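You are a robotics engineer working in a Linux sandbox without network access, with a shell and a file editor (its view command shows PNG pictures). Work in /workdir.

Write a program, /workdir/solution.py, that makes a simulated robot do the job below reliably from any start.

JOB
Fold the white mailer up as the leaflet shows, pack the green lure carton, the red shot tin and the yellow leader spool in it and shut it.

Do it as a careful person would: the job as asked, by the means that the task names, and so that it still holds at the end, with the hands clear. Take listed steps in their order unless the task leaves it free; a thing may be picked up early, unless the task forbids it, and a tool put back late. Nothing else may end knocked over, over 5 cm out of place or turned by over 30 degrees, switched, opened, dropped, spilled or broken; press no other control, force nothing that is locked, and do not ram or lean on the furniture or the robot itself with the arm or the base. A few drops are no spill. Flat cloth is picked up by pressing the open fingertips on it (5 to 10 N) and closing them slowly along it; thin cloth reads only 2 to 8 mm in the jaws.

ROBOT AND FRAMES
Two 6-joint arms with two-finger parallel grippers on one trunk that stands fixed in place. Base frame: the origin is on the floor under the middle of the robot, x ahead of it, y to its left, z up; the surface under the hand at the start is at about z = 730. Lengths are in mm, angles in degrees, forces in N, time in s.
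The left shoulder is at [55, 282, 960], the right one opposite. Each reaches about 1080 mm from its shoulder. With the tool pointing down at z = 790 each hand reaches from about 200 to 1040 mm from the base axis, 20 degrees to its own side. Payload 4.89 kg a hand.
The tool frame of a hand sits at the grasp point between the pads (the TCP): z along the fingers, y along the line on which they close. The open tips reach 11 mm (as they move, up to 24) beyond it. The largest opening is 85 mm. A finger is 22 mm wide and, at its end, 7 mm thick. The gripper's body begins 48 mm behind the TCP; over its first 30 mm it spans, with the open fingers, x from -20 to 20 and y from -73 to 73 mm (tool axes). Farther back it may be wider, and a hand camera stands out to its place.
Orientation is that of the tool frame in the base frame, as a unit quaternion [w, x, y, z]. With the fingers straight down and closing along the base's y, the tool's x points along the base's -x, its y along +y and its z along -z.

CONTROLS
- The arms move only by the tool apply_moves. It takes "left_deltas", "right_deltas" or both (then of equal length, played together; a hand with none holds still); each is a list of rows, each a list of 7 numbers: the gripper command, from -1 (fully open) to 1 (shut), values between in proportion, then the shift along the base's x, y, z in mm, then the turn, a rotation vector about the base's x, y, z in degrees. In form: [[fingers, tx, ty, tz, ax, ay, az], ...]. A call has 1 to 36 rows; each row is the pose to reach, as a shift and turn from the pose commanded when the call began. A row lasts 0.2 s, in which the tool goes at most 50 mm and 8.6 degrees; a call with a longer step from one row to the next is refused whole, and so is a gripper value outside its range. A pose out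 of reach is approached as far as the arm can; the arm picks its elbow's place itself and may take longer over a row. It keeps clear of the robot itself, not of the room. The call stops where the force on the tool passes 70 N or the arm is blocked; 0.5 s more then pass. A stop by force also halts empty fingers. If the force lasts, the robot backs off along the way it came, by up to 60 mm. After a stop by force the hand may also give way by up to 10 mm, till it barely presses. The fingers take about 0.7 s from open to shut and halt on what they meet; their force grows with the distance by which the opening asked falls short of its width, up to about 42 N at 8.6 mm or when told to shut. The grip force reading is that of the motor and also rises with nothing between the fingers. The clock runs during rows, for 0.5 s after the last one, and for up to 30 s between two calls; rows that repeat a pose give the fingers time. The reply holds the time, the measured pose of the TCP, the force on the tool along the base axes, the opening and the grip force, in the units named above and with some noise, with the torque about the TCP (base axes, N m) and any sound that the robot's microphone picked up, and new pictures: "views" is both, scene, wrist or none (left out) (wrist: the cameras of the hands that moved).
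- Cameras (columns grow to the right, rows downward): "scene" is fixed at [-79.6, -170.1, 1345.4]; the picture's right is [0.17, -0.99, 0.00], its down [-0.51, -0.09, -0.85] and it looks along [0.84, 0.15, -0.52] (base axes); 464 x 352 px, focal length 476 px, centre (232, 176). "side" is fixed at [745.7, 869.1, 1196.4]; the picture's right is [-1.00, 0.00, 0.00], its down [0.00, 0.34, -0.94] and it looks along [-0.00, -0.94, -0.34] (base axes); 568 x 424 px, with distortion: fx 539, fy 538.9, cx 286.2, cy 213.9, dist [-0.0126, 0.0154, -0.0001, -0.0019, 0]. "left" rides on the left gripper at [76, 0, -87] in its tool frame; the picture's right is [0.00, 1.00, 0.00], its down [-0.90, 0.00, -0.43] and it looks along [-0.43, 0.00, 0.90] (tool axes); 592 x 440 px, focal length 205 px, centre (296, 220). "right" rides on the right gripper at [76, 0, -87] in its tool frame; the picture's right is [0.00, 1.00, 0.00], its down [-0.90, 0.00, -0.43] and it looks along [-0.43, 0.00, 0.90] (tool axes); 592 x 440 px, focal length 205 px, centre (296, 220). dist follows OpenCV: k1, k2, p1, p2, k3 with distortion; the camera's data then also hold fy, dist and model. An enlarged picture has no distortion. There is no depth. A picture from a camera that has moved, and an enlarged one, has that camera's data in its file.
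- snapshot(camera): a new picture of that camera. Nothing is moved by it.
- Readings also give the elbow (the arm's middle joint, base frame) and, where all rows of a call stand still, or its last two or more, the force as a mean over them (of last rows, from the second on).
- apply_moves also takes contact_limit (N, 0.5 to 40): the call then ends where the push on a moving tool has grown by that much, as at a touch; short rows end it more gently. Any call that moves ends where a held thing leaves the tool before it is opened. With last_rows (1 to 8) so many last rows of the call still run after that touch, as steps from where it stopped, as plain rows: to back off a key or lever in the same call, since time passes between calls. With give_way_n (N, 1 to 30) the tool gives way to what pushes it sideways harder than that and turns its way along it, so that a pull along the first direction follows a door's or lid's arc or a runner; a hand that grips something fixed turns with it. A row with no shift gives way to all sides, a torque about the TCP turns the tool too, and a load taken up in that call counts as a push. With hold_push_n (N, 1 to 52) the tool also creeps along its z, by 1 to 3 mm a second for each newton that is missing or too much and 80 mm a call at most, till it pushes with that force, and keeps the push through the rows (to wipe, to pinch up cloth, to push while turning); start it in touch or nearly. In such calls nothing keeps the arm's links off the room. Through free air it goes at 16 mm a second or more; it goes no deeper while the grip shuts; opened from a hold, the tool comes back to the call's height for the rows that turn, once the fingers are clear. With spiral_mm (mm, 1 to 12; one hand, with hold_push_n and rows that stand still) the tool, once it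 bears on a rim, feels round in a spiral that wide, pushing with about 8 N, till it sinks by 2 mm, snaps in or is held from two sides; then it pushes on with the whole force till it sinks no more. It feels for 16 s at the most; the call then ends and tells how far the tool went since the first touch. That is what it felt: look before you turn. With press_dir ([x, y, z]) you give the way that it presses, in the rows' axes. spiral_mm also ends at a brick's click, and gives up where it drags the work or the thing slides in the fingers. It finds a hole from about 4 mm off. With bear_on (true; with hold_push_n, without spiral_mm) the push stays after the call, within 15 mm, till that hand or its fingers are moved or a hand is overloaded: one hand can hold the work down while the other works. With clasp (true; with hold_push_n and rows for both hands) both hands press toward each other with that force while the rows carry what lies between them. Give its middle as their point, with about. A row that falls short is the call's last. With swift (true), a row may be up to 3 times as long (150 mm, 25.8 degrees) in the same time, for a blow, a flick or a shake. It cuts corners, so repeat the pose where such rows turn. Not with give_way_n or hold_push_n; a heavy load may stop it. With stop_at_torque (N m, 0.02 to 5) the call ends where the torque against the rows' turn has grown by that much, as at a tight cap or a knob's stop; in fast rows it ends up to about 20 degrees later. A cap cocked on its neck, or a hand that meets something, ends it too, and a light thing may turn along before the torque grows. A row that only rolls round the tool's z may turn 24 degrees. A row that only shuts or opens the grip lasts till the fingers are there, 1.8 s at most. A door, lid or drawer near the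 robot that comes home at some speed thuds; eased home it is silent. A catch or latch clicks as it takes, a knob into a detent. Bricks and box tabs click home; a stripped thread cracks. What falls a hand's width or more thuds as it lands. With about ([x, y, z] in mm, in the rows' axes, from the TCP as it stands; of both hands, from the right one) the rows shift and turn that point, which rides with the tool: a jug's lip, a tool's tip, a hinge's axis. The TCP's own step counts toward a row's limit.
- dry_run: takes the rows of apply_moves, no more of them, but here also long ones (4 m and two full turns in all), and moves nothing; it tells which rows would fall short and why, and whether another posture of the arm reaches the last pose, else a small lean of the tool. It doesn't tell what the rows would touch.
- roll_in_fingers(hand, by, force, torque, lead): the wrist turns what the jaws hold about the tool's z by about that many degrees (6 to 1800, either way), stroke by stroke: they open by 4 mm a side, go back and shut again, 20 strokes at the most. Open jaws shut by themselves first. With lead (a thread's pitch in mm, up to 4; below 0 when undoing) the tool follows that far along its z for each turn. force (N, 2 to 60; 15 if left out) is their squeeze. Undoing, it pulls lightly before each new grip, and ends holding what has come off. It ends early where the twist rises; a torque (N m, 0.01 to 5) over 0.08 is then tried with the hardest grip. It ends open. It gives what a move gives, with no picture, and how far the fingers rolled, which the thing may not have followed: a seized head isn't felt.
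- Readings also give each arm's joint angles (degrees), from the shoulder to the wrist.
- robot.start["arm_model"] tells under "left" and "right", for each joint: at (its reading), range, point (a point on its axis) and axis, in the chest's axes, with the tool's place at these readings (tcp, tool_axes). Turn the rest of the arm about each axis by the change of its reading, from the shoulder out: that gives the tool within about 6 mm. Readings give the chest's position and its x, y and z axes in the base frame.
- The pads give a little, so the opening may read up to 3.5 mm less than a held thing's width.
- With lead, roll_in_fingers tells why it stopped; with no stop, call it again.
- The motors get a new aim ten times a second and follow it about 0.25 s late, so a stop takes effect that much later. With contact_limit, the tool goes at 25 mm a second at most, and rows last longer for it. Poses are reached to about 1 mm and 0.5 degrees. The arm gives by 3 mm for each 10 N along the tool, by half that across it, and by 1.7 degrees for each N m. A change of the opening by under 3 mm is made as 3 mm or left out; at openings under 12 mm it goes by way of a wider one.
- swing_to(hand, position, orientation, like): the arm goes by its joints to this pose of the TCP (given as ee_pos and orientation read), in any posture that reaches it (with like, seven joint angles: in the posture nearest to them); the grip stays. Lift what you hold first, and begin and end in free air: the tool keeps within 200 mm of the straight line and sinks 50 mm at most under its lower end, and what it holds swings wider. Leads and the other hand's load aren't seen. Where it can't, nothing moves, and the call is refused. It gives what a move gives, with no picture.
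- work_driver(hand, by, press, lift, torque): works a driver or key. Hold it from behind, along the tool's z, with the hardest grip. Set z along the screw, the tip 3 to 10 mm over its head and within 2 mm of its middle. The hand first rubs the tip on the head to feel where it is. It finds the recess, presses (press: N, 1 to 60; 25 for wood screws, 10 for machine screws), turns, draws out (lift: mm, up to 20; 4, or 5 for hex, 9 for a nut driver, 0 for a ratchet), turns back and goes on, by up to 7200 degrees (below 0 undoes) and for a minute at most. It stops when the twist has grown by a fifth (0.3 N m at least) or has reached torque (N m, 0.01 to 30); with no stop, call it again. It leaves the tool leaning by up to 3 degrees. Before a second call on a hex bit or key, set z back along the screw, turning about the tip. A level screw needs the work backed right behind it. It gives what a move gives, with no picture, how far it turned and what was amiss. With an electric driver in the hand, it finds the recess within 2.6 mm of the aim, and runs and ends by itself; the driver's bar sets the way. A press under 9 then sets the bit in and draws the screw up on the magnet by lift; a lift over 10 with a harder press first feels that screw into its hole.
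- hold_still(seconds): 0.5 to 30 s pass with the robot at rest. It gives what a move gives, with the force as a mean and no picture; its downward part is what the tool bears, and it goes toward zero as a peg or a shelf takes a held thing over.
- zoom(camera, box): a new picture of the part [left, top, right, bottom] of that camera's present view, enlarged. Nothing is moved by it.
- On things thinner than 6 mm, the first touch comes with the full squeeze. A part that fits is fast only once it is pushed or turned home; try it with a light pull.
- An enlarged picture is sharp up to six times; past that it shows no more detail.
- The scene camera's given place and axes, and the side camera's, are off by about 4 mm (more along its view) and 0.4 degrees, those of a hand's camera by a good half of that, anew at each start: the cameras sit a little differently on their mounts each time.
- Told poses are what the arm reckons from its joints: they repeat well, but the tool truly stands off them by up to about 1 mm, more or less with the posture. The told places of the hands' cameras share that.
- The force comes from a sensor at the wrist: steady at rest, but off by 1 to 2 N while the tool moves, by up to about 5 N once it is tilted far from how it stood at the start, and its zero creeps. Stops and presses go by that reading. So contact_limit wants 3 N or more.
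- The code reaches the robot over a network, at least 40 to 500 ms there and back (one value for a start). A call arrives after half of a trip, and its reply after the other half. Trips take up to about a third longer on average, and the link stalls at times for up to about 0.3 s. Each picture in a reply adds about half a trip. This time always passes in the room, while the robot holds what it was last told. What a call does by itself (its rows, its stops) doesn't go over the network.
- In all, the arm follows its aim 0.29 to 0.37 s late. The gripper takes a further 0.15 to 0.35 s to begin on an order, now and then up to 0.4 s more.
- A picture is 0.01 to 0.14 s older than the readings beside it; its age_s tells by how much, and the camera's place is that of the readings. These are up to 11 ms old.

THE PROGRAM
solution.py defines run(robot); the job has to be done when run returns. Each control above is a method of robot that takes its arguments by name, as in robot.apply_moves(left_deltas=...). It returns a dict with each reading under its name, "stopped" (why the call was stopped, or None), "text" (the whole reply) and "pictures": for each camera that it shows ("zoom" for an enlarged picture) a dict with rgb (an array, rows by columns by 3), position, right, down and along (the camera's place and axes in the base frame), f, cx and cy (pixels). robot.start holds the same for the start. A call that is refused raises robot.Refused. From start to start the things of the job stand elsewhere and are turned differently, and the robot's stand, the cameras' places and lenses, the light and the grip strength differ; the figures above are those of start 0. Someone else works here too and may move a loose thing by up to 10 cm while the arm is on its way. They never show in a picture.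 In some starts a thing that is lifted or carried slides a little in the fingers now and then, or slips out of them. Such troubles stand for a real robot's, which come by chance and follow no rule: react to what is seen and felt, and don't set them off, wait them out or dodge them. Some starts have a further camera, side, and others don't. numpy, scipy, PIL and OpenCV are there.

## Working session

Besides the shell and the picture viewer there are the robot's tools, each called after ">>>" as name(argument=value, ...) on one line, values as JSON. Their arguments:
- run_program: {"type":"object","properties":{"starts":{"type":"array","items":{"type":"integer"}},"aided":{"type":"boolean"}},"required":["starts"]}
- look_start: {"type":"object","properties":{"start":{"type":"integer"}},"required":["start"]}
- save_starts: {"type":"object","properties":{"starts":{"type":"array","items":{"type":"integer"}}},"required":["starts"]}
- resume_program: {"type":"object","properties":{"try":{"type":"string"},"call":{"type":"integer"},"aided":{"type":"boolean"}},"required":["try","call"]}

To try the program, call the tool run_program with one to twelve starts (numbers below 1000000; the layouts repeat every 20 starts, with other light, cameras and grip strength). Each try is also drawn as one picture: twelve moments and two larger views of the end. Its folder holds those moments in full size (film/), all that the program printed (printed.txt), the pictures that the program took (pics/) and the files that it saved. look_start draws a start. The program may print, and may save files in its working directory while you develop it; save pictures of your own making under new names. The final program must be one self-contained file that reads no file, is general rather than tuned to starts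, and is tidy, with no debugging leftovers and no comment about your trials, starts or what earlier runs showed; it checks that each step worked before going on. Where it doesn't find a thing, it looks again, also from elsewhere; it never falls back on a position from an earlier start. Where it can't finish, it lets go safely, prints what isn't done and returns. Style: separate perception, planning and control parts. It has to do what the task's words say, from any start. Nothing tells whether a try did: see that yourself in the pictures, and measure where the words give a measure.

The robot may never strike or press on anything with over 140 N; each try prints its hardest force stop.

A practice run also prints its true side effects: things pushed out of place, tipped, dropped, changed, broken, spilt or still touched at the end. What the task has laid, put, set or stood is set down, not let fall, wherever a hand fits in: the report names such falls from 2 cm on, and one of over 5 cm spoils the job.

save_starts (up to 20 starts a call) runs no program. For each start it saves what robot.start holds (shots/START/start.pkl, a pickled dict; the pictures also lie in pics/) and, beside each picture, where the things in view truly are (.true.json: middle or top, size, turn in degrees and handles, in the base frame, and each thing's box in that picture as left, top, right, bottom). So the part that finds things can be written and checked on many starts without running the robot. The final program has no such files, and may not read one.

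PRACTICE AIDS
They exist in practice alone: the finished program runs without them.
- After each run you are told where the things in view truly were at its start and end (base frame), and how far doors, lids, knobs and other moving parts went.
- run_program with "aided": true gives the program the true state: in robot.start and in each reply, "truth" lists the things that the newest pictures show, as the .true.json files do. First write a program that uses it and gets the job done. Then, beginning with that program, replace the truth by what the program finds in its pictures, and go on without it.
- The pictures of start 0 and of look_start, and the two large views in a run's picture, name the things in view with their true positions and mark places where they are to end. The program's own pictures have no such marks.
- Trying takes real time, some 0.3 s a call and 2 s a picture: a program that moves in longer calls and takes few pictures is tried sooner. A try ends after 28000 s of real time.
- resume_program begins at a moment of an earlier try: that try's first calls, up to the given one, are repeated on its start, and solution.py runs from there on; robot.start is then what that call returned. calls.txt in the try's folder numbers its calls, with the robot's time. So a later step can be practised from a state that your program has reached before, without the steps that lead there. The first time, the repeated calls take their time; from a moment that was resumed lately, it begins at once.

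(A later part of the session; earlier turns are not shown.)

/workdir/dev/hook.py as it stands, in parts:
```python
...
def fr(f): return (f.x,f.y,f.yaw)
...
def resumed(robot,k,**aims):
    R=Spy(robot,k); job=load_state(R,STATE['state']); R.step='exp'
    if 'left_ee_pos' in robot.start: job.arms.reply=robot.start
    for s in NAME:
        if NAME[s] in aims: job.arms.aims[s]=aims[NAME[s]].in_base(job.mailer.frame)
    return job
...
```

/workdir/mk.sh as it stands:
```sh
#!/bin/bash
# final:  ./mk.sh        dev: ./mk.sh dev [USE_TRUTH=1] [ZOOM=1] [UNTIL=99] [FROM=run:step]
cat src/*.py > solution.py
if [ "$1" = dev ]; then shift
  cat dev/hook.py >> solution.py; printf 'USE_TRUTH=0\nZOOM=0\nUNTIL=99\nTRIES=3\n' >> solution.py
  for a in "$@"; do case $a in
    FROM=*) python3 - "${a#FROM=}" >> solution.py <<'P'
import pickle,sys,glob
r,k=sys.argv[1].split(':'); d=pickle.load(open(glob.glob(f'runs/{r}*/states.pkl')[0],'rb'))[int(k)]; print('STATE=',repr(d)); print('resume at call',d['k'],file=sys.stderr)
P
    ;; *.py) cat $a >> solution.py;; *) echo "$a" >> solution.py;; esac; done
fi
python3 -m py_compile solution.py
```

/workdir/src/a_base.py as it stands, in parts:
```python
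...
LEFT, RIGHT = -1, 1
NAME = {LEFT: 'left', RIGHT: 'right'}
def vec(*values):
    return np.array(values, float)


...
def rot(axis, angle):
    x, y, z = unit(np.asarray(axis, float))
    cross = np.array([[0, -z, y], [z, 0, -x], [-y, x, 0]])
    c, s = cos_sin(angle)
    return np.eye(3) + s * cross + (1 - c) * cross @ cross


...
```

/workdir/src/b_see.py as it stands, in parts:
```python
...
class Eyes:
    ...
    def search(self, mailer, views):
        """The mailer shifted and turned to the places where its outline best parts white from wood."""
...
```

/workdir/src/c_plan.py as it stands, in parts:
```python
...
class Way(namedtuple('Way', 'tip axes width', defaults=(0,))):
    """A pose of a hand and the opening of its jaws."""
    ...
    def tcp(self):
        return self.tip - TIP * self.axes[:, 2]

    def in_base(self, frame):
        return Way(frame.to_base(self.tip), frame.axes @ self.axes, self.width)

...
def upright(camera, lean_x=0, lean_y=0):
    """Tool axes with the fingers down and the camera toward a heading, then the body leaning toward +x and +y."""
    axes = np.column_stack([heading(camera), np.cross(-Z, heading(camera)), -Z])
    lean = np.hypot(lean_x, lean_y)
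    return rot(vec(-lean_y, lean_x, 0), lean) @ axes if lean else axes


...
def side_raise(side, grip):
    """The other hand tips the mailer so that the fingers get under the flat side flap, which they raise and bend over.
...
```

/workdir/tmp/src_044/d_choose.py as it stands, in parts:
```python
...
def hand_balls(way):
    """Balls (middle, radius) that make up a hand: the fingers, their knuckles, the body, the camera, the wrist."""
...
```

View /workdir/runs/047_start0/film.png

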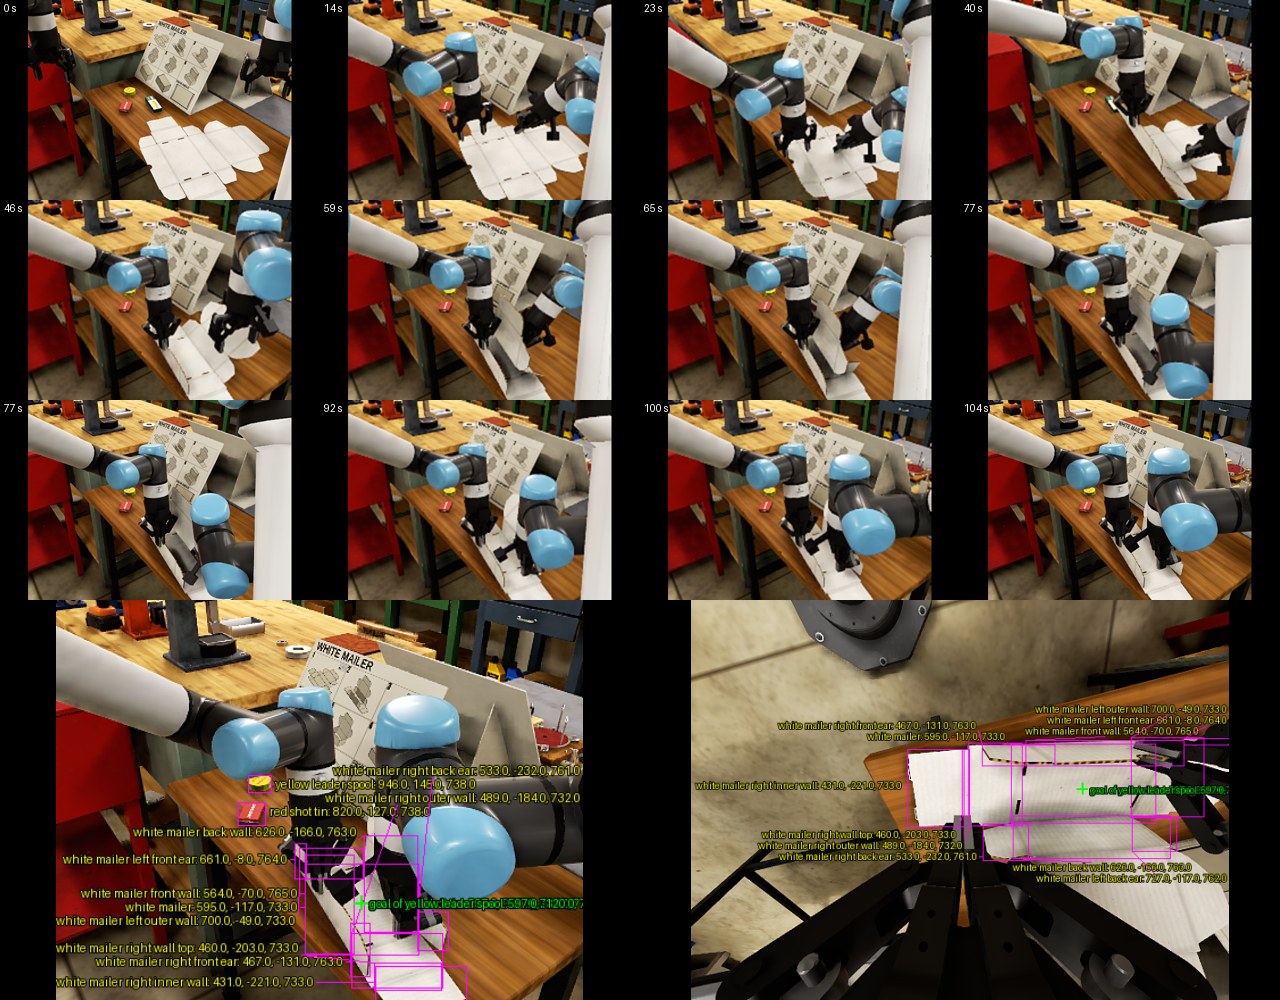

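```bash
cd /workdir; for s in 6 11 18; do echo == $s; sed -n '/--- 4/,/--- 5/p' runs/047_start$s/moves.txt | cut -c1-260; sed -n '/--- 7/,/--- 8/p' runs/047_start$s/moves.txt | cut -c1-260; done; for s in 4 12 6; do echo == 044 $s;  sed -n '/--- 4/,/--- 5/p' runs/044_start$s/moves.txt | cut -c1-260; done; ls runs/047_start0/film; sed -n 38,44p runs/047_start0/calls.txt | cut -c1-300
```

```text
== 6
--- 4 folding the right ears
42 t96.6 l [-31.9 -56.9  31.4] e[-1.5  0.8  1.4] F[-1.5  0.7  2.4] w3.2 | r*[103.6 113.7  31.9] e[-0.1  0.5 -0.1] F[ 4.5 -1.2 -0.5] w0.0
45 t114.8 l [-30.4 -57.7  31.4] e[-0.1 -0.   1.4] F[ 0.7 -1.5  3. ] w2.8 | r*[149.3 -29.8 109.7] e[-0.7  0.2 -0.3] F[-0.3  0.1  0.4] w0.0
   look47 reckon[ 1.9  0.9 -0.3] | vision[ 1.6  1.2 -0.3] ba80(80) li-38(nan) RBE91(92) RFE88(90) a0.86 || RW-6 ba80 RBE92 RFE90 fr90
--- 5 locking the right wall
--- 7 folding the left ears
66 t170.6 l*[-99.2 -43.9 171.5] e[-1.2  0.1  1.5] F[-0.1 -1.   0.1] w85.2 | r*[141.6   7.3  29.8] e[ 0.5  0.1 -0.2] F[0.1 0.1 0.9] w9.5
   look68 reckon[ 1.5 -0.7 -0.5] | vision[ 2.  -0.  -0.6]  a0.81 || li-38 RW-6 ba88 RBE90 RO90 RT91 RI89 RFE90 fr89
   slide [53.  7. -0.]
69 t174.9 l*[-104.9  113.6   33.6] e[-1.2  0.4  1.6] F[-0.3  0.3  0.7] w0.0 | r [89.5  0.6 29.8] e[ 0.9 -0.  -0.2] F[ 2.6 -0.2  1.1] w9.5
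72 t193.3 l*[-150.5  -29.8  111.5] e[-0.5  0.2  1.5] F[ 0.3 -0.2  0.4] w0.0 | r [89.2  0.6 29.8] e[ 0.6  0.  -0.2] F[0.2 0.1 1. ] w9.5
   look74 reckon[ 2.  -0.7 -0.3] | vision[ 0.9  0.6 -0.4] ba87(88) li-45(nan) LBE91(92) LFE89(91) a0.85 || RW-6 ba88 RBE90 RO90 LBE92 RT91 RI89 LFE91 RFE90 fr90
--- 8 locking the left wall
== 11
--- 4 folding the right ears
39 t85.0 l [-32.2 -56.3  31.5] e[-1.5  0.3  1.5] F[-2.5  0.5  2.5] w3.3 | r*[104.3 112.7  31.7] e[ 0.6 -0.5 -0.3] F[ 3.5 -0.6 -0.4] w0.0
42 t102.7 l [-31.  -56.7  31.3] e[-0.3 -0.1  1.3] F[ 1.9 -0.8  3.3] w2.7 | r*[150.1 -30.3 109.4] e[ 0.1 -0.3 -0.6] F[-0.3  0.3  0. ] w0.0
   look44 reckon[ 2.1 -0.1  0.1] | vision[0.8 0.2 0.1] ba83(80) li-40(nan) RBE91(91) RFE89(90) a0.87 || RBE91 RW-6 ba80 RFE90 fr90
--- 5 locking the right wall
--- 7 folding the left ears
63 t152.4 l*[ -91.9 -102.3  171.9] e[-1.   0.1  1.9] F[-0.1  0.3 -0.1] w84.9 | r*[131.9   1.1  30.2] e[0.3 0.  0.2] F[-0.3  0.1  0.4] w9.6
   look65 reckon[-0.  -0.8  0.1] | vision[ 0.  -0.5 -0.2]  a0.87 || RBE90 RW-6 RO90 RT89 ba88 RI92 li-37 RFE90 fr89
   slide [ 44. -20.  13.]
66 t155.9 l*[-106.7  112.7   33.3] e[-3.  -0.5  1.3] F[-3.3  0.9 -1.2] w0.0 | r [91.2  1.  30.3] e[1.2 0.  0.3] F[ 3.7 -0.2  0.8] w9.6
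69 t173.6 l*[-151.2  -30.6  112. ] e[-1.2 -0.6  2. ] F[ 0.2  0.3 -0.4] w0.0 | r [90.   0.8 30.2] e[-0.  -0.1  0.2] F[-0.3  0.1  0. ] w9.6
   look71 reckon[ 0.6  0.3 -0.2] | vision[ 0.6 -0.1  0.3] ba90(88) li-41(nan) LBE92(92) LFE90(89) a0.84 || RBE90 RW-6 RO90 RT89 ba88 RI92 RFE90 fr89 LBE92 LFE89
--- 8 locking the left wall
== 18
--- 4 folding the right ears
81 t142.1 l*[-29.4 -46.   30.9] e[-0.4  0.5  0.9] F[-1.1 -1.5  5. ] w2.9 | r*[167.7  75.2 169.7] e[-0.1 -0.5 -0.3] F[-0.1  0.2  0. ] w85.2
   look83 reckon[ 2.4 -0.5  0. ] | vision[ 2.3 -0.4  0.3]  a0.83 || li-37 ba82 LBE-34 fr89
   slide [-6. 14.  7.]
84 t146.1 l [-31.9 -56.1  31. ] e[-1.5  1.2  1. ] F[-2.1  0.   2.6] w3.1 | r*[104.2 112.7  31.7] e[ 0.6 -0.5 -0.3] F[ 3.3 -3.   0.2] w0.0
87 t163.7 l [-30.8 -57.   30.6] e[-0.5  0.2  0.6] F[ 1.  -0.5  1.5] w2.9 | r*[150.4 -29.9 109.8] e[ 0.4  0.1 -0.2] F[-0.1 -0.3 -0.2] w0.0
   look89 reckon[1.9 0.3 0.2] | vision[ 0.1  0.9 -0.1] ba80(80) li-38(nan) RBE91(91) RFE89(90) a0.81 || RBE91 ba80 RFE90 fr90
--- 5 locking the right wall
== 044 4
== 044 12
== 044 6
00_0s.png
01_14s.png
02_23s.png
03_40s.png
04_46s.png
05_59s.png
06_65s.png
07_77s.png
08_77s.png
09_92s.png
10_100s.png
11_104s.png
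38 71.2 s snapshot
39 71.3 s snapshot
40 74.1 s apply_moves
41 77.1 s apply_moves
42 77.1 s snapshot
43 77.2 s snapshot
44 77.3 s snapshot
```

```bash
cd /workdir; cat tmp/lk.py; cat tmp/ld.py; python3 - <<'E'
from PIL import Image
a=[Image.open(f'runs/047_start0/pics/{n}.png') for n in ('048_left','049_right')]
W=Image.new('RGB',(1184,440))
for i,x in enumerate(a): W.paste(x,(592*i,0))
W.save('tmp/o.jpg',quality=90)
E
```

```text
exec(open('tmp/ld.py').read())
def load(p):
    d=pickle.load(open(p,'rb')); d['V']=[View(c,x) for c,x in d['views']]
    d['T']=Mailer(Frame(*d['true'][0]),d['true'][1]); d['O']=Mailer(Frame(*d['old'][0]),d['old'][1]); return d
def draw(E,m,v,col=(255,0,255),im=None):
    im=np.clip(v.rgb,0,255).astype(np.uint8).copy() if im is None else im
    e=E.expected_edges(m,v)
    for p in e.pixels: cv2.circle(im,tuple(np.round(p*16).astype(int)),12,col,-1,cv2.LINE_AA,4)
    return im
if __name__=='__main__':
    ims=[]; E=Eyes()
    for p in sys.argv[1:]:
        d=load(p); E.mounts=d['mounts']
        ims+=[draw(E,d['T'],v) for v in d['V']]
    sheet(ims,3,w=592)
import sys,pickle,time,glob; sys.path.insert(0,'tmp'); import common
from PIL import Image
for f in sorted(glob.glob('src/*.py')): exec(compile(open(f).read(),f,'exec'))
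np.set_printoptions(precision=1,suppress=True,linewidth=220)
def true_frame(things):
    P=[];B=[]
    for t in things:
        n=t['name']
        if n=='white mailer': P.append((0,0)); B.append(t['centre'][:2])
        elif 'pivot' in t and 'mailer' in n:
            loc={'lid':(0,119.4),'tuck flap':(0,229),'back wall':(0,HY),'front wall':(0,-HY),'right outer wall':(HX,0),'left outer wall':(-HX,0),'right wall top':(156.3,0),'left wall top':(-156.3,0),'right inner wall':(163,0),'left inner wall':(-163,0)}.get(n[13:])
            if loc: P.append(loc); B.append(t['pivot'][:2])
    P=np.array(P,float);B=np.array(B,float);a=P-P.mean(0);b=B-B.mean(0)
    th=np.degrees(np.arctan2((a[:,0]*b[:,1]-a[:,1]*b[:,0]).sum(),(a*b).sum()))
    return Frame(*(B.mean(0)-rot(Z,th)[:2,:2]@P.mean(0)),th)
def survey(i):
    d=pickle.load(open(f'runs/042_start{i}/survey.pkl','rb'))
    V={('start',k):View(k,p) for k,p in d['start']['pictures'].items()}
    V.update({(t,c):View(c,p) for t,c,p in d['views']})
    th={t['name']:t for t in d['truth']+d['truth2']+common.all_truth(i)}
    return V,true_frame(th.values()),th
def sheet(ims,cols,path='tmp/o.jpg',w=480):
    ims=[cv2.resize(np.clip(i,0,255).astype(np.uint8),(w,int(w*ims[0].shape[0]/ims[0].shape[1])),interpolation=cv2.INTER_AREA) for i in ims]; ims+=[0*ims[0]]*(-len(ims)%cols)
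    Image.fromarray(np.vstack([np.hstack(ims[i:i+cols]) for i in range(0,len(ims),cols)])).save(path,quality=88)
S8=(0,4,5,7,9,12,13,16)
```

View /workdir/tmp/o.jpg

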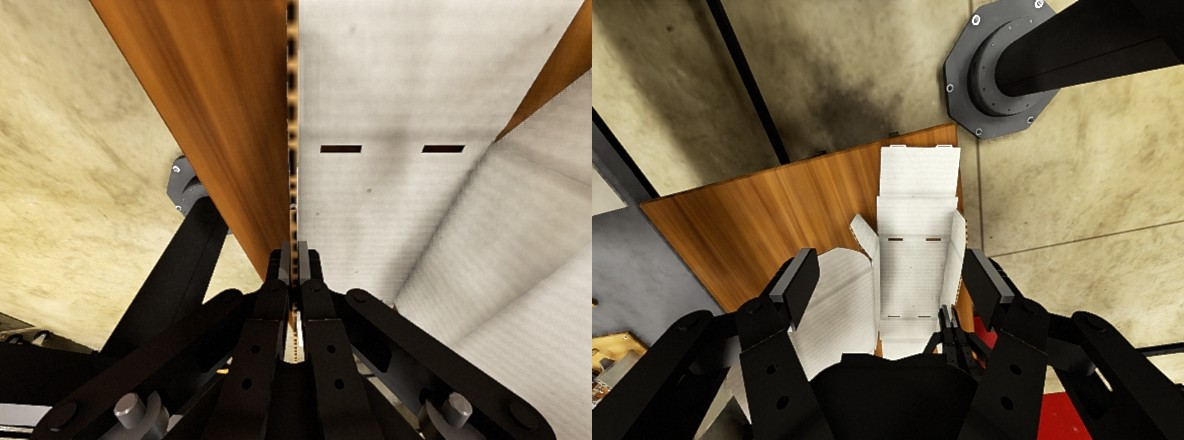

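```bash
cd /workdir; sed -n '/--- 1/,/--- 2/p' runs/047_start18/moves.txt | cut -c1-230;  sed -n '/--- 5/,$p' runs/047_start18/moves.txt | cut -c1-230; for s in 0 6 11; do sed -n '/--- 1/,/--- 2/p' runs/047_start$s/moves.txt | cut -c1-230; done
```

```text
--- 1 raising the front wall
7 t14.7 l*[ -9.3 -38.5  87.7] e[ 0.  -0.5  0.1] F[-0.3 -0.3 -0.4] w60.5 | r*[-8.2 39.9 88.5] e[-0.2 -0.1 -0.5] F[0.3 1.3 0.8] w0.0
10 t18.2 l*[-219.8  -65.4  170.1] e[0.3 0.3 0.1] F[ 0.5 -0.2  0.1] w85.2 | r*[-0.1 45.1 79. ] e[-0.1  0.1  0. ] F[ 0.3  0.2 -0.7] w0.0
11 t19.7 l [-219.6  -65.5  169.9] e[ 0.4  0.2 -0.1] F[ 0.4 -0.3 -0.1] w85.2 | r*[-0.4 45.2  9.3] e[-0.4  0.2  0.3] F[-0.2 -0.  -0.1] w0.0
13 t24.1 l [-219.7  -65.7  170. ] e[ 0.4 -0.1  0. ] F[ 0.1 -0.2  0.3] w85.2 | r*[49.7 94.1  2.9] e[-2.  -1.   0.3] F[-2.7 -3.7 10. ] w0.0
15 t28.0 l*[-29.6 -95.2  87.8] e[ 0.4 -0.1  0.2] F[-0.3  0.2 -0.2] w60.5 | r*[-7.5 40.1 89.2] e[0.5 0.1 0.2] F[0.4 1.1 0.6] w0.0
18 t31.3 l*[-150.   -10.7  180. ] e[ 0.  -0.7  0. ] F[ 0.4 -0.  -0.1] w85.2 | r*[109.6  50.4 169.8] e[-0.4  0.4 -0.2] F[-0.3  0.1 -0.2] w85.2
22 t35.0 l*[-21.6 -77.9  87.8] e[ 0.2 -0.3  0.2] F[ 0.1 -0.2 -0.1] w60.5 | r*[-8.2 39.9 89.1] e[-0.2 -0.1  0.1] F[0.6 1.1 0.4] w0.0
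25 t38.5 l*[-212.   -80.7  170.2] e[0.2 0.  0.2] F[0.5 0.2 0.1] w85.2 | r*[-0.3 45.  79.2] e[-0.3  0.   0.2] F[ 0.4  0.1 -0.1] w0.0
26 t40.0 l [-211.8  -80.7  170.1] e[ 0.4 -0.   0.1] F[0.2 0.3 0. ] w85.2 | r*[-0.1 44.8  8.8] e[-0.1 -0.2 -0.2] F[-0.6 -0.2 -0.4] w0.0
28 t43.5 l [-211.7  -80.9  170.2] e[ 0.5 -0.2  0.2] F[-0.1  0.5  0.1] w85.2 | r*[ 6.8 65.7  2.6] e[-1.1 -1.1  0. ] F[-0.6 -3.8  8.2] w0.0
30 t47.5 l*[-29.6 -95.   87.8] e[0.4 0.1 0.2] F[ 0.1  0.  -0.4] w60.5 | r*[-7.3 40.5 89.4] e[0.7 0.5 0.4] F[-0.   0.9  0.3] w0.0
33 t50.0 l [-25.  -86.1  87.9] e[ 0.3 -0.1  0.3] F[ 0.2 -0.1 -0.4] w60.5 | r*[-8.  39.6  9.4] e[ 0.  -0.4  0.4] F[0.2 0.8 0.1] w0.0
36 t54.3 l*[-29.  -95.4   4.3] e[ 1.  -0.3  0.7] F[-0.   0.2 -0.2] w60.5 | r [-7.9 39.6  7.6] e[-0.1  0.1  0. ] F[ 7.  -6.5 36.6] w0.0
   !37 stopped in row 13 (right hand): the force on the tool passed its limit at 70 N (the readings are from after the stop); the commanded pose is now the measured one
37 t57.5 l*[-29.9 -83.6  -2.9] e[0. 0. 0.] F[-0.2  0.9  2. ] w60.5 | r [-8.2 43.8  8.7] e[-0.5  4.2  1.1] F[0.5 1.5 1.2] w0.0
43 t68.7 l*[-149.8  -50.1  170.1] e[ 0.2 -0.1  0.1] F[ 0.3 -0.  -0.3] w85.2 | r*[179.3  40.2 169.8] e[-0.7  0.2 -0.2] F[-0.2 -0.3 -0.5] w85.2
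   look45 reckon[-0.4 -8.7 -0.1] | vision[ 0.8 -0.7  0.1] fr1(1) a0.94 || 
46 t72.1 l*[-30.1 -94.8  87.9] e[-0.1  0.3  0.3] F[ 0.6  0.3 -0.3] w60.5 | r*[-7.8 39.7 89.1] e[ 0.2 -0.3  0.1] F[0.3 1.  0.6] w0.0
49 t74.7 l [-28.7 -94.8  87.9] e[-0.1  0.3  0.3] F[ 0.4  0.4 -0.2] w60.5 | r*[-8.3 39.8  9.3] e[-0.3 -0.2  0.3] F[0.3 0.5 1.2] w0.0
52 t79.0 l*[-30.4 -95.7   4. ] e[-0.4 -0.6  0.4] F[0.1 0.3 0.1] w60.5 | r [-8.3 40.4  7.6] e[-0.1  0.   0. ] F[ 7.3 -6.  37.8] w0.0
53 t83.3 l*[-30.7 -80.5  13.7] e[-0.7 -6.1 -1.2] F[ -1.9 -14.3  -0.4] w62.4 | r [-8.5 43.7  7.4] e[-0.4  3.3 -0.1] F[ 4.5  2.1 36.1] w0.0
54 t85.8 l*[-30.4 -27.2  59.1] e[-0.4 -1.2  4. ] F[-1.  -4.6 12.4] w61.9 | r [-8.5 43.8  7.4] e[-0.4  3.4 -0.2] F[ 4.4  1.8 36.4] w0.0
55 t91.4 l*[-30.1 -53.3  30.7] e[-0.1  3.1  0.7] F[ 0.6  7.3 -0.3] w3.1 | r [-8.6 43.8  7.4] e[-0.5  3.4 -0.1] F[ 5.3  0.9 37.8] w0.0
--- 2 creasing the back wall
--- 5 locking the right wall
   !90 right hand out of reach, approached as far as the arm can: row 9 (row 9: the arm would meet the robot's body; short by 14.0 mm and 0.0 degrees)
90 t167.9 l*[-29.1 -40.   91.3] e[0. 0. 0.] F[ 0.4 -0.5 -0.4] w2.9 | r*[206.  -65.   40.2] e[0. 0. 0.] F[-0.4 -1.4  0.2] w0.0
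   !95 right hand out of reach, approached as far as the arm can: row 6 (row 6: the arm would meet the robot's body; short by 14.0 mm and 0.0 degrees)
95 t174.9 l*[-28.6 -21.9 152.6] e[0. 0. 0.] F[-0.2 -0.7 -1.3] w2.9 | r*[206.5 -65.4  40.1] e[0. 0. 0.] F[-0.6 -2.1 -0.3] w0.0
--- 1 raising the front wall
7 t14.0 l*[-29.9 -94.5  87.5] e[ 0.1  0.6 -0.1] F[-0.5  0.2 -0.6] w60.5 | r*[-8.  39.  88.9] e[-0.  -1.  -0.1] F[-1.6  0.5  1.3] w0.0
10 t15.6 l [-29.1 -94.8  87.7] e[0.2 0.3 0.1] F[-0.6 -0.4 -0.2] w60.5 | r*[-8.1 39.5  9.1] e[-0.1 -0.5  0.1] F[-1.3  0.7  2.9] w0.0
13 t19.0 l*[-29.4 -95.8   3.4] e[ 0.6 -0.7 -0.2] F[-0.1  0.3 -0.3] w60.5 | r [-8.4 40.2  7.6] e[ 0. -0.  0.] F[ 3.4 -4.6 37.2] w0.0
14 t23.1 l*[-30.7 -80.6  14.5] e[-0.7 -6.2 -0.4] F[ -3.1 -16.7  -0.1] w62.4 | r [-8.8 42.9  7.4] e[-0.3  2.7 -0.2] F[ 3.   2.5 38.1] w0.0
15 t25.4 l*[-29.4 -26.9  55.3] e[ 0.6 -0.9  0.2] F[ 0.5 -3.7 -1.5] w60.8 | r [-8.8 43.1  7.3] e[-0.4  2.8 -0.3] F[ 2.8  1.8 38.5] w0.0
16 t30.5 l*[-29.6 -53.8  30.8] e[0.4 2.6 0.8] F[ 1.1  6.3 -0.4] w3.2 | r [-8.9 42.9  7.3] e[-0.4  2.7 -0.2] F[ 2.4  1.3 38.9] w0.0
--- 2 creasing the back wall
--- 1 raising the front wall
7 t18.1 l*[-30.2 -95.5  87.4] e[-0.2 -0.4 -0.2] F[ 0.3 -0.4  0.7] w60.5 | r*[-8.1 40.  88.9] e[-0.1  0.  -0.1] F[-0.1 -0.3  0.9] w0.0
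10 t21.5 l [-30.3 -95.1  87.7] e[-0.3 -0.2  0.1] F[ 0.  -0.4  1.1] w60.5 | r*[-7.8 40.3  9.9] e[0.2 0.3 0.9] F[-0.7 -0.6  0.8] w0.0
13 t26.2 l*[-30.1 -95.6   3.7] e[-0.1 -0.5  0.1] F[-0.8 -1.3  0.7] w60.5 | r [-7.  40.1  7.3] e[0. 0. 0.] F[ 4.2 -4.7 36.7] w0.0
14 t30.9 l*[-30.6 -80.6  14.2] e[-0.6 -6.2 -0.7] F[ -4.  -18.3   0.7] w63.2 | r [-6.5 43.1  7.3] e[ 0.5  2.9 -0. ] F[ 5.6  5.6 38.3] w0.0
15 t33.5 l*[-30.8 -26.9  60.3] e[-0.8 -0.9  5.2] F[-0.8 -4.  11.9] w62.0 | r [-6.6 43.1  7.2] e[ 0.4  2.9 -0.1] F[ 5.1  5.4 38.1] w0.0
16 t39.3 l*[-29.8 -54.1  31. ] e[0.2 2.3 1. ] F[0.7 4.4 0.5] w3.2 | r [-6.7 43.   7.2] e[ 0.3  2.9 -0.1] F[ 4.8  4.7 38.8] w0.0
--- 2 creasing the back wall
--- 10 packing the green lure carton
92 t240.8 l*[-417.   -32.   109.8] e[-0.2 -0.3 -0.2] F[-0.7 -1.9  0.5] w85.2 | r [181.1  40.4 170.1] e[0.  0.5 0.1] F[0.2 0.2 0.4] w85.2
94 t243.8 l*[-419.1  -41.8   37.7] e[ 0.5  0.1 -0.3] F[ 0.5 -0.8  0.3] w62.0 | r [181.1  40.5 170.1] e[-0.   0.6  0.1] F[-0.   0.5  0.5] w85.2
96 t247.4 l*[-419.4  -41.4    2.9] e[ 0.   0.  -0.1] F[ 0.1 -0.6 -0.3] w62.0 | r [181.   40.4 170.1] e[-0.1  0.5  0.1] F[-0.4  0.6  0.6] w85.2
97 t250.6 l*[-419.4  -41.4    3.4] e[-0.   0.1  0.4] F[ 0.  -0.4  0. ] w35.5 | r [181.   40.4 170.1] e[-0.1  0.5  0.1] F[-0.2  0.4  0.2] w85.2
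98 t254.9 l*[-169.6  -10.    90.5] e[ 0.4 -0.  -0.5] F[-0.5 -0.8 -0.6] w35.2 | r [180.9  40.4 170.1] e[-0.2  0.5  0.1] F[0.  0.6 0.1] w85.2
99 t257.3 l*[-0.2 -0.2 91.3] e[-0.2 -0.2  0.3] F[-0.9 -0.   0.8] w35.2 | r [181.   40.4 170.1] e[-0.1  0.5  0.1] F[-0.1  0.6  0.2] w85.2
   look101 reckon[ 0.8  0.7 -0.5] | vision[ 0.4  0.6 -0.4]  a0.80 || li-43 ba89 RBE90 RO90 RT90 RI89 LO90 LT92 LI88 RFE90 fr90
102 t261.1 l*[ 0.2  0.2 15.2] e[0.2 0.2 0.2] F[ 0.3 -0.3  0. ] w35.2 | r [181.5  40.2 170.1] e[-0.1  0.5  0.1] F[-0.2  0.7  0.1] w85.2
   !103 stopped in row 4 (left hand): the force on the tool changed by as much as was asked; the commanded pose now lies on the row's line, as far along as the tool got
103 t262.9 l*[ 0.1  0.3 10.5] e[0. 0. 0.] F[-0.1 -0.5  1. ] w35.2 | r [181.5  40.2 170.1] e[-0.1  0.5  0.1] F[-0.2  0.7  0.5] w85.2
104 t265.0 l*[ 0.1  0.3 10.5] e[0. 0. 0.] F[-0.5 -0.5  0.6] w42.0 | r [181.5  40.1 170.1] e[-0.1  0.5  0.1] F[0.2 0.6 0.2] w85.2
105 t267.3 l*[  0.5   0.2 112.7] e[ 0.4 -0.1  0.2] F[-0.7 -0.5  0.4] w42.0 | r [181.5  40.1 170.1] e[-0.1  0.5  0.1] F[0.4 1.  0.2] w85.2
114 t281.4 l*[-419.5  -31.1  110.4] e[-0.4  0.1  0.4] F[ 0.2 -1.4  0.9] w85.2 | r [181.   39.5 210.5] e[-0.2  0.  -0.1] F[-0.5  0.5  0.4] w85.2
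118 t287.3 l*[ -3.   10.1 110. ] e[0.2 0.3 0. ] F[-0.6 -0.2  1. ] w85.2 | r [181.2  39.5 210.6] e[0. 0. 0.] F[-0.3  0.3  0.1] w85.2
122 t293.1 l*[-337.2  -46.8  109.9] e[-0.2  0.  -0.1] F[ 0.  -0.7  0.6] w85.2 | r [181.   39.5 210.5] e[-0.2  0.  -0.1] F[0.3 0.7 0.2] w85.2
126 t298.5 l*[ -1.   11.8 110.6] e[0.9 0.4 0.6] F[-0.6 -1.2  0.6] w85.2 | r [181.   39.5 210.6] e[-0.1 -0.   0. ] F[0.3 0.4 0.2] w85.2
130 t304.9 l*[-512.9  -86.2  109.8] e[-0.2  0.1 -0.2] F[ 0.  -1.4  1.4] w85.2 | r [181.   39.5 210.6] e[-0.2  0.   0. ] F[0.6 0.6 0.6] w85.2
134 t311.1 l*[ -4.2  10.6 110.5] e[0.2 0.  0.5] F[-0.1 -0.5  1.3] w85.2 | r [181.   39.5 210.5] e[-0.1 -0.  -0.1] F[0.9 0.6 0. ] w85.2
138 t315.2 l*[ -2.4  11.4 110.4] e[0.1 0.5 0.4] F[ 0.  -0.1  1.4] w85.2 | r [181.   39.5 210.6] e[-0.1 -0.   0. ] F[0.4 0.3 0.1] w85.2
142 t319.9 l*[-161.4   -6.8  110.3] e[0.1 0.5 0.3] F[-0.3 -0.7  0.9] w85.2 | r [181.   39.5 210.6] e[-0.2  0.   0. ] F[0.5 0.2 0.4] w85.2
146 t324.6 l*[ -4.3  10.4 110. ] e[-0.1  0.1  0. ] F[ 0.1 -0.9  0.8] w85.2 | r [181.   39.5 210.5] e[-0.1 -0.  -0.1] F[0.2 0.3 0. ] w85.2
--- 1 raising the front wall
7 t16.8 l*[-29.9 -95.5  87.4] e[ 0.1 -0.4 -0.2] F[0.2 0.5 0.2] w60.3 | r*[-7.8 40.7 89.3] e[0.2 0.7 0.3] F[-1.3  0.2  1.6] w0.0
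10 t19.2 l [-29.4 -95.3  87.4] e[-0.  -0.4 -0.2] F[-0.1  0.5 -0.1] w60.3 | r*[-8.4 39.7  9. ] e[-0.4 -0.3  0. ] F[-1.   0.5  1.5] w0.0
13 t23.7 l*[-29.8 -95.9   4.1] e[ 0.2 -0.8  0.5] F[0.5 0.3 0. ] w60.3 | r [-7.8 40.3  7.2] e[-0.1  0.  -0. ] F[ 3.6 -4.9 36.9] w0.0
14 t28.1 l*[-30.8 -80.5  13.7] e[-0.8 -6.2 -1.2] F[ -3.6 -16.8   0.2] w62.4 | r [-7.8 43.4  7.2] e[-0.1  3.1 -0. ] F[ 2.5  1.8 37.9] w0.0
15 t30.6 l*[-30.  -28.1  60.2] e[ 0.  -2.   5.1] F[-2.4 -4.5  9.8] w61.2 | r [-7.9 43.7  7.2] e[-0.1  3.4 -0. ] F[ 2.7  2.  37.6] w0.0
16 t35.9 l*[-29.5 -53.6  30.7] e[0.5 2.8 0.7] F[-1.   6.2 -0.4] w3.3 | r [-7.9 43.3  7.2] e[-0.1  3.  -0. ] F[ 3.2  2.8 38.3] w0.0
--- 2 creasing the back wall
--- 10 packing the green lure carton
92 t218.3 l*[-274.6   19.5  109.9] e[ 0.  -0.5 -0.1] F[0.9 0.2 0.1] w85.2 | r [179.8  40.  170.8] e[-0.2  0.1  0.8] F[-0.4  0.1  0. ] w85.2
94 t221.8 l*[-274.2    9.5   37.8] e[-0.1 -0.4 -0.2] F[0.7 0.1 0.3] w62.1 | r [179.8  40.  170.7] e[-0.2  0.1  0.7] F[-0.6  0.1  0.2] w85.2
96 t224.9 l*[-276.3    9.9    3.2] e[0.2 0.2 0.2] F[-0.4 -0.1  0.5] w62.1 | r [179.8  40.  170.7] e[-0.2  0.1  0.7] F[-0.6  0.1  0. ] w85.2
97 t227.3 l*[-276.3    9.9    3.2] e[0.2 0.2 0.2] F[0.  0.  0.4] w35.1 | r [179.8  40.  170.7] e[-0.2  0.1  0.7] F[-0.4  0.3  0. ] w85.2
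98 t229.8 l*[-170.2   -9.6   90.6] e[-0.2  0.4 -0.4] F[ 0.1 -0.1 -0.4] w35.1 | r [179.9  40.  170.8] e[-0.2  0.   0.8] F[-0.4  0.1  0.3] w85.2
99 t232.0 l*[-0.  -0.4 91. ] e[-0.  -0.4 -0. ] F[-0.   0.1 -0.2] w35.1 | r [180.   40.1 170.7] e[-0.   0.2  0.7] F[-0.5  0.1  0.2] w85.2
   look101 reckon[ 0.7 -0.9 -0.1] | vision[ 0.1 -1.7  0.1]  a0.71 || RBE90 RO90 RT88 ba89 RI92 li-37 RFE90 fr89 LO90 LT88 LI91
102 t234.8 l*[-0.2  0.1 15.4] e[-0.2  0.1  0.4] F[0.1 0.3 0.3] w35.1 | r [180.6  40.3 170.7] e[-0.2  0.1  0.7] F[-0.4  0.3 -0.1] w85.2
   !103 stopped in row 6 (left hand): the force on the tool changed by as much as was asked; the commanded pose now lies on the row's line, as far along as the tool got
103 t236.8 l*[-0.4  0.1  6.2] e[0. 0. 0.] F[0.4 0.6 0.7] w35.1 | r [180.6  40.3 170.7] e[-0.2  0.1  0.7] F[-0.4  0.4 -0.1] w85.2
104 t238.7 l*[-0.4  0.   6.2] e[-0.1 -0.1  0. ] F[ 0.3 -0.   0.3] w42.0 | r [180.6  40.3 170.7] e[-0.2  0.1  0.7] F[-0.6  0.1  0.2] w85.2
105 t240.9 l*[ -0.4  -0.  108.2] e[-0.  -0.1  0. ] F[-0.1 -0.1 -0.4] w42.0 | r [180.6  40.3 170.7] e[-0.2  0.1  0.7] F[-0.5  0.2  0.2] w85.2
114 t252.0 l*[-273.2   21.3  109.9] e[ 0.2 -0.2 -0.1] F[0.4 0.3 0.5] w85.2 | r [180.9  40.1 210.5] e[0. 0. 0.] F[-0.1  0.1  0.1] w85.2
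118 t254.9 l*[-298.7   63.   110.3] e[ 0.  -0.3  0.3] F[0.6 0.2 0. ] w84.9 | r [180.9  40.2 210.5] e[0.1 0.1 0. ] F[0.  0.4 0.1] w85.2
122 t258.2 l*[-471.1   49.6  110. ] e[ 0.4 -0.3  0. ] F[ 0.9  0.4 -0.4] w84.9 | r [180.6  40.1 210.5] e[-0.2 -0.1  0. ] F[-0.1 -0.1  0.2] w85.2
126 t262.4 l*[-118.7   63.   109.7] e[ 0.  -0.1 -0.3] F[ 0.   0.4 -0.3] w85.2 | r [180.9  40.1 210.4] e[ 0.1 -0.1 -0.1] F[-0.2  0.4  0.3] w85.2
128 t264.7 l*[  2.4   7.9 110.1] e[-0.3 -0.6  0.1] F[ 0.3  0.7 -0.4] w85.2 | r [180.9  40.  210.4] e[-0.  -0.1 -0.1] F[0.1 0.4 0. ] w85.2
```

View /workdir/runs/047_start18/film.png

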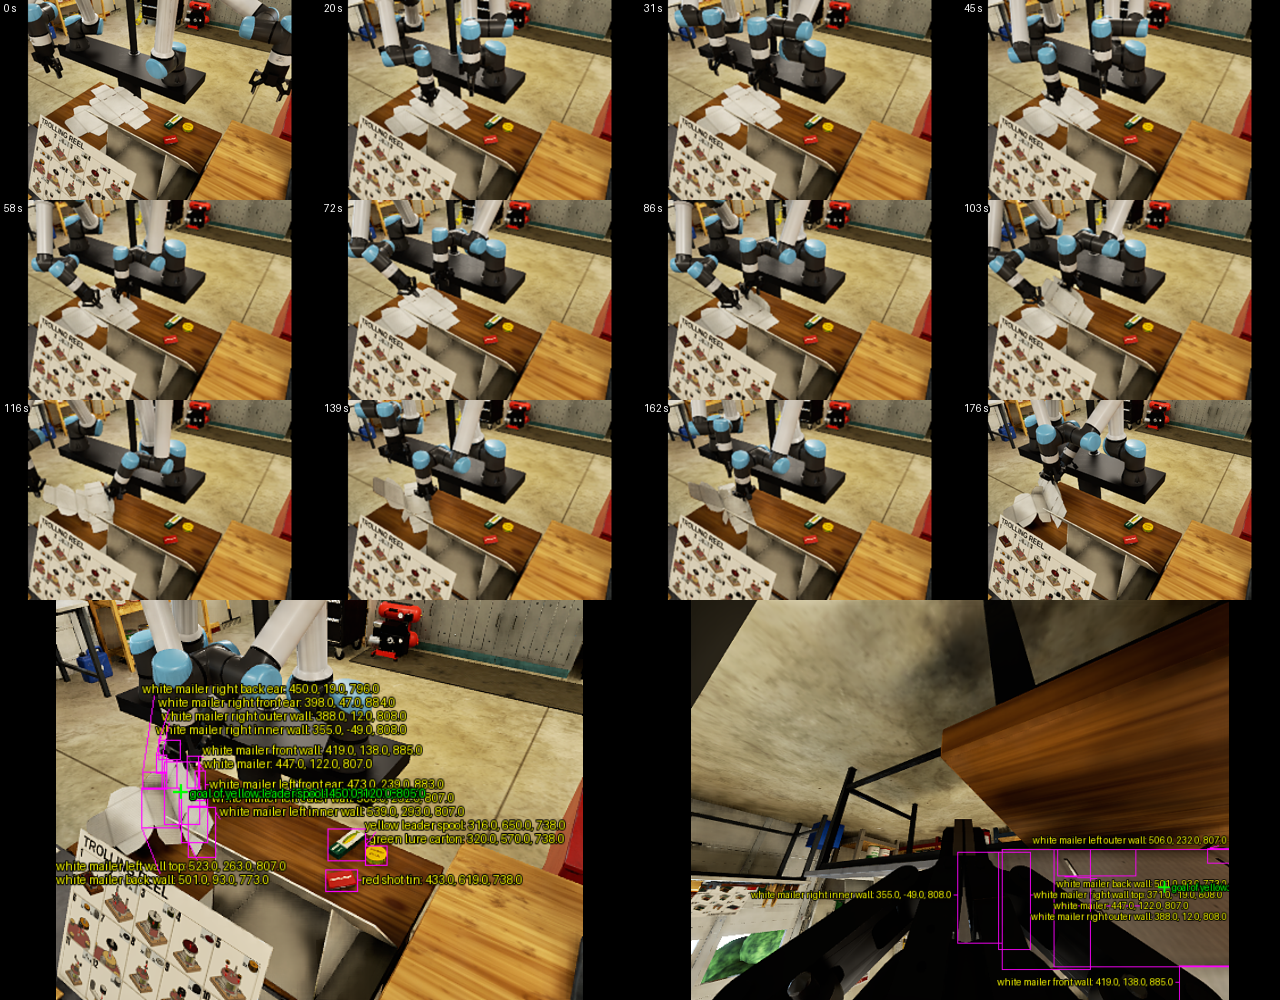

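```bash
cd /workdir; cat > dev/x.py <<'E'
def run(robot):
    job=resumed(robot,STATE['k']); A=job.arms; F=job.mailer.frame
    legs=side_raise(RIGHT,job.aim(LEFT)); w0=legs[0][0][2].in_base(F)
    def dry(side,ways):
        aim=A.aims[side]
        rows=[[1.0,*(w.tcp()-aim.tcp()).tolist(),*Rotation.from_matrix(w.axes@aim.axes.T).as_rotvec(degrees=True).tolist()] for w in ways]
        return robot.dry_run(**{f'{NAME[side]}_deltas':rows})['text']
    print(fr(F),w0.tip,w0.axes)
    for name,axes,z in [('fwd38 yaw-118',w0.axes,w0.tip[2]),('fwd38 z+60',w0.axes,w0.tip[2]+60),('fwd38 yaw-90',rot(Z,28)@w0.axes,w0.tip[2]),('fwd38 yaw-140',rot(Z,-22)@w0.axes,w0.tip[2]),('up cam-x',upright(180),760),('up cam+x',upright(-60),760)]:
        out=[]
        for y in (-140,-80,-20,40):
            xs=np.arange(400,110,-10)
            t=dry(RIGHT,[Way(vec(x,y,z),axes) for x in xs])
            m=re.search(r'row (\d+): ([^;)]*)',t)
            if m:
                w=Way(vec(xs[int(m.group(1))-1],y,z),axes); b=np.array(hand_balls(w))
                out.append(f'  y{y} x{w.tip[0]:.0f} {m.group(2)[-22:]} cam{b[-2,:3].round()} wrist{b[-1,:3].round()}')
            else: out.append('  '+t[:60])
        print(name); print('\n'.join(out))
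E
./mk.sh dev FROM=047_start18:5 dev/x.py
```

```text
resume at call 89
```

>>> resume_program(try="047_start18", call=89, aided=true)

```text
start 18: the program ran to its end; ended at 172 s after 24 calls; force stops 1, the hardest at 70 N; side effects: order box front is still touched; picture: runs/048_start18/film.png
truly, at the start (base frame, mm): white mailer middle [362.0, 234.0, 731.0], turned -104.0 degrees; green lure carton middle [320.0, 570.0, 738.0], turned 169.0 degrees; white mailer inside top [366.0, 233.0, 733.0], turned -104.0 degrees; red shot tin middle [433.0, 619.0, 738.0], turned -45.0 degrees; yellow leader spool middle [316.0, 650.0, 738.0], turned 95.0 degrees; white mailer right lid wing middle [507.0, 90.0, 731.0], turned to 0.0 degrees (shut 90.0, open 0.0); white mailer tuck flap middle [612.0, 173.0, 731.0], turned to -0.0 degrees (shut 90.0, open 0.0); white mailer lid middle [532.0, 193.0, 731.0], turned to -0.0 degrees (shut 90.0, open 0.0); white mailer right back ear middle [419.0, 102.0, 731.0], turned to 0.0 degrees (shut 90.0, open 0.0); white mailer back wall middle [448.0, 213.0, 731.0], turned to -0.0 degrees (shut 90.0, open 0.0); white mailer right outer wall middle [332.0, 113.0, 731.0], turned to -0.0 degrees (shut 90.0, open 0.0); white mailer right wall top middle [324.0, 79.0, 731.0], turned to 0.0 degrees (shut 90.0, open 0.0); white mailer right inner wall middle [316.0, 46.0, 731.0], turned to 0.0 degrees (shut 90.0, open 0.0); white mailer left lid wing middle [557.0, 295.0, 731.0], turned to 0.0 degrees (shut 90.0, open 0.0); white mailer left back ear middle [474.0, 325.0, 731.0], turned to 0.0 degrees (shut 90.0, open 0.0); white mailer right front ear middle [251.0, 143.0, 731.0], turned to -0.0 degrees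 (shut 90.0, open 0.0)
truly, at the end (base frame, mm): white mailer middle [437.0, 128.0, 732.0], turned -118.0 degrees; green lure carton middle [320.0, 570.0, 738.0], turned 169.0 degrees; white mailer inside top [440.0, 126.0, 733.0], turned -118.0 degrees; red shot tin middle [433.0, 619.0, 738.0], turned -45.0 degrees; yellow leader spool middle [316.0, 650.0, 738.0], turned 95.0 degrees; white mailer front wall middle [387.0, 155.0, 763.0], turned to 89.8 degrees (shut 90.0, open 0.0); white mailer left front ear middle [442.0, 256.0, 762.0], turned to 0.1 degrees (shut 90.0, open 0.0); white mailer left outer wall middle [496.0, 238.0, 732.0], turned to 0.2 degrees (shut 90.0, open 0.0); white mailer right front ear middle [366.0, 64.0, 762.0], turned to 89.9 degrees (shut 90.0, open 0.0); white mailer back wall middle [491.0, 98.0, 763.0], turned to 80.1 degrees (shut 90.0, open 0.0); white mailer right wall top middle [361.0, -13.0, 732.0], turned to 0.0 degrees (shut 90.0, open 0.0); white mailer right back ear middle [427.0, 31.0, 766.0], turned to 91.1 degrees (shut 90.0, open 0.0); white mailer right outer wall middle [377.0, 18.0, 732.0], turned to 0.0 degrees (shut 90.0, open 0.0); white mailer right inner wall middle [345.0, -43.0, 732.0], turned to -0.0 degrees (shut 90.0, open 0.0); white mailer left wall top middle [513.0, 268.0, 732.0], turned to 0.0 degrees (shut 90.0, open 0.0); white mailer right lid wing middle [482.0, -16.0, 831.0], turned to 0.4 degrees (shut 90.0, open 0.0)
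truly, parts that move: white mailer right lid wing turns from 90 (shut) to 0 (open) degrees: 0 at the start, 0 to 0.9 on the way, 0.4 at the end; white mailer tuck flap turns from 90 (shut) to 0 (open) degrees: -0 at the start, -0 to 1.1 on the way, 1 at the end; white mailer lid turns from 90 (shut) to 0 (open) degrees: -0 at the start, -76.3 to 14.3 on the way, -37.2 at the end; white mailer right back ear turns from 90 (shut) to 0 (open) degrees: 0 at the start, -70.3 to 91.2 on the way, 91.1 at the end; white mailer back wall turns from 90 (shut) to 0 (open) degrees: -0 at the start, -0.1 to 160.9 on the way, 80.1 at the end; white mailer right outer wall turns from 90 (shut) to 0 (open) degrees: -0 at the start, -0 to 0.5 on the way, 0 at the end; white mailer right wall top turns from 90 (shut) to 0 (open) degrees: 0 at the start, 0 to 0 on the way, 0 at the end; white mailer right inner wall turns from 90 (shut) to 0 (open) degrees: 0 at the start, 0 to 0 on the way, -0 at the end
(np.float64(437.6899313238256), np.float64(127.4612135372179), np.float64(241.65739546596728)) [282.2 -22.9 756.2] [[-0.7  0.5  0.5]
 [ 0.4  0.9 -0.3]
 [-0.6 -0.  -0.8]]
fwd38 yaw-118
  y-140 x300  meet the robot's body cam[184. -77. 808.] wrist[156. -62. 966.]
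  y-80 x300  meet the robot's body cam[184. -17. 808.] wrist[156.  -2. 966.]
  y-20 x300  meet the robot's body cam[184.  43. 808.] wrist[156.  58. 966.]
  y40 x300  meet the robot's body cam[184. 103. 808.] wrist[156. 118. 966.]
fwd38 z+60
  every row is in reach
  y-80 x140  meet the robot's body cam[ 24. -17. 868.] wrist[  -4.   -2. 1026.]
  y-20 x130  meet the robot's body cam[ 14.  43. 868.] wrist[ -14.   58. 1026.]
  y40 x130  meet the robot's body cam[ 14. 103. 868.] wrist[ -14.  118. 1026.]
fwd38 yaw-90
  y-140 x310  meet the robot's body cam[ 178. -139.  808.] wrist[ 146. -139.  966.]
  y-80 x310  meet the robot's body cam[178. -79. 808.] wrist[146. -79. 966.]
  y-20 x310  meet the robot's body cam[178. -19. 808.] wrist[146. -19. 966.]
  y40 x310  meet the robot's body cam[178.  41. 808.] wrist[146.  41. 966.]
fwd38 yaw-140
  y-140 x270  meet the robot's body cam[186. -38. 808.] wrist[165. -14. 966.]
  y-80 x270  meet the robot's body cam[186.  22. 808.] wrist[165.  46. 966.]
  y-20 x270  meet the robot's body cam[186.  82. 808.] wrist[165. 106. 966.]
  y40 x270  meet the robot's body cam[186. 142. 808.] wrist[165. 166. 966.]
up cam-x
  y-140 x170  meet the robot's body cam[  98. -140.  882.] wrist[ 170. -140. 1026.]
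  y-80 x170  meet the robot's body cam[ 98. -80. 882.] wrist[ 170.  -80. 1026.]
  y-20 x170  meet the robot's body cam[ 98. -20. 882.] wrist[ 170.  -20. 1026.]
  y40 x170  meet the robot's body cam[ 98.  40. 882.] wrist[ 170.   40. 1026.]
up cam+x
  y-140 x170  meet the robot's body cam[ 206. -202.  882.] wrist[ 170. -140. 1026.]
  y-80 x170  meet the robot's body cam[ 206. -142.  882.] wrist[ 170.  -80. 1026.]
  y-20 x170  meet the robot's body cam[206. -82. 882.] wrist[ 170.  -20. 1026.]
  y40 x170  meet the robot's body cam[206. -22. 882.] wrist[ 170.   40. 1026.]
```

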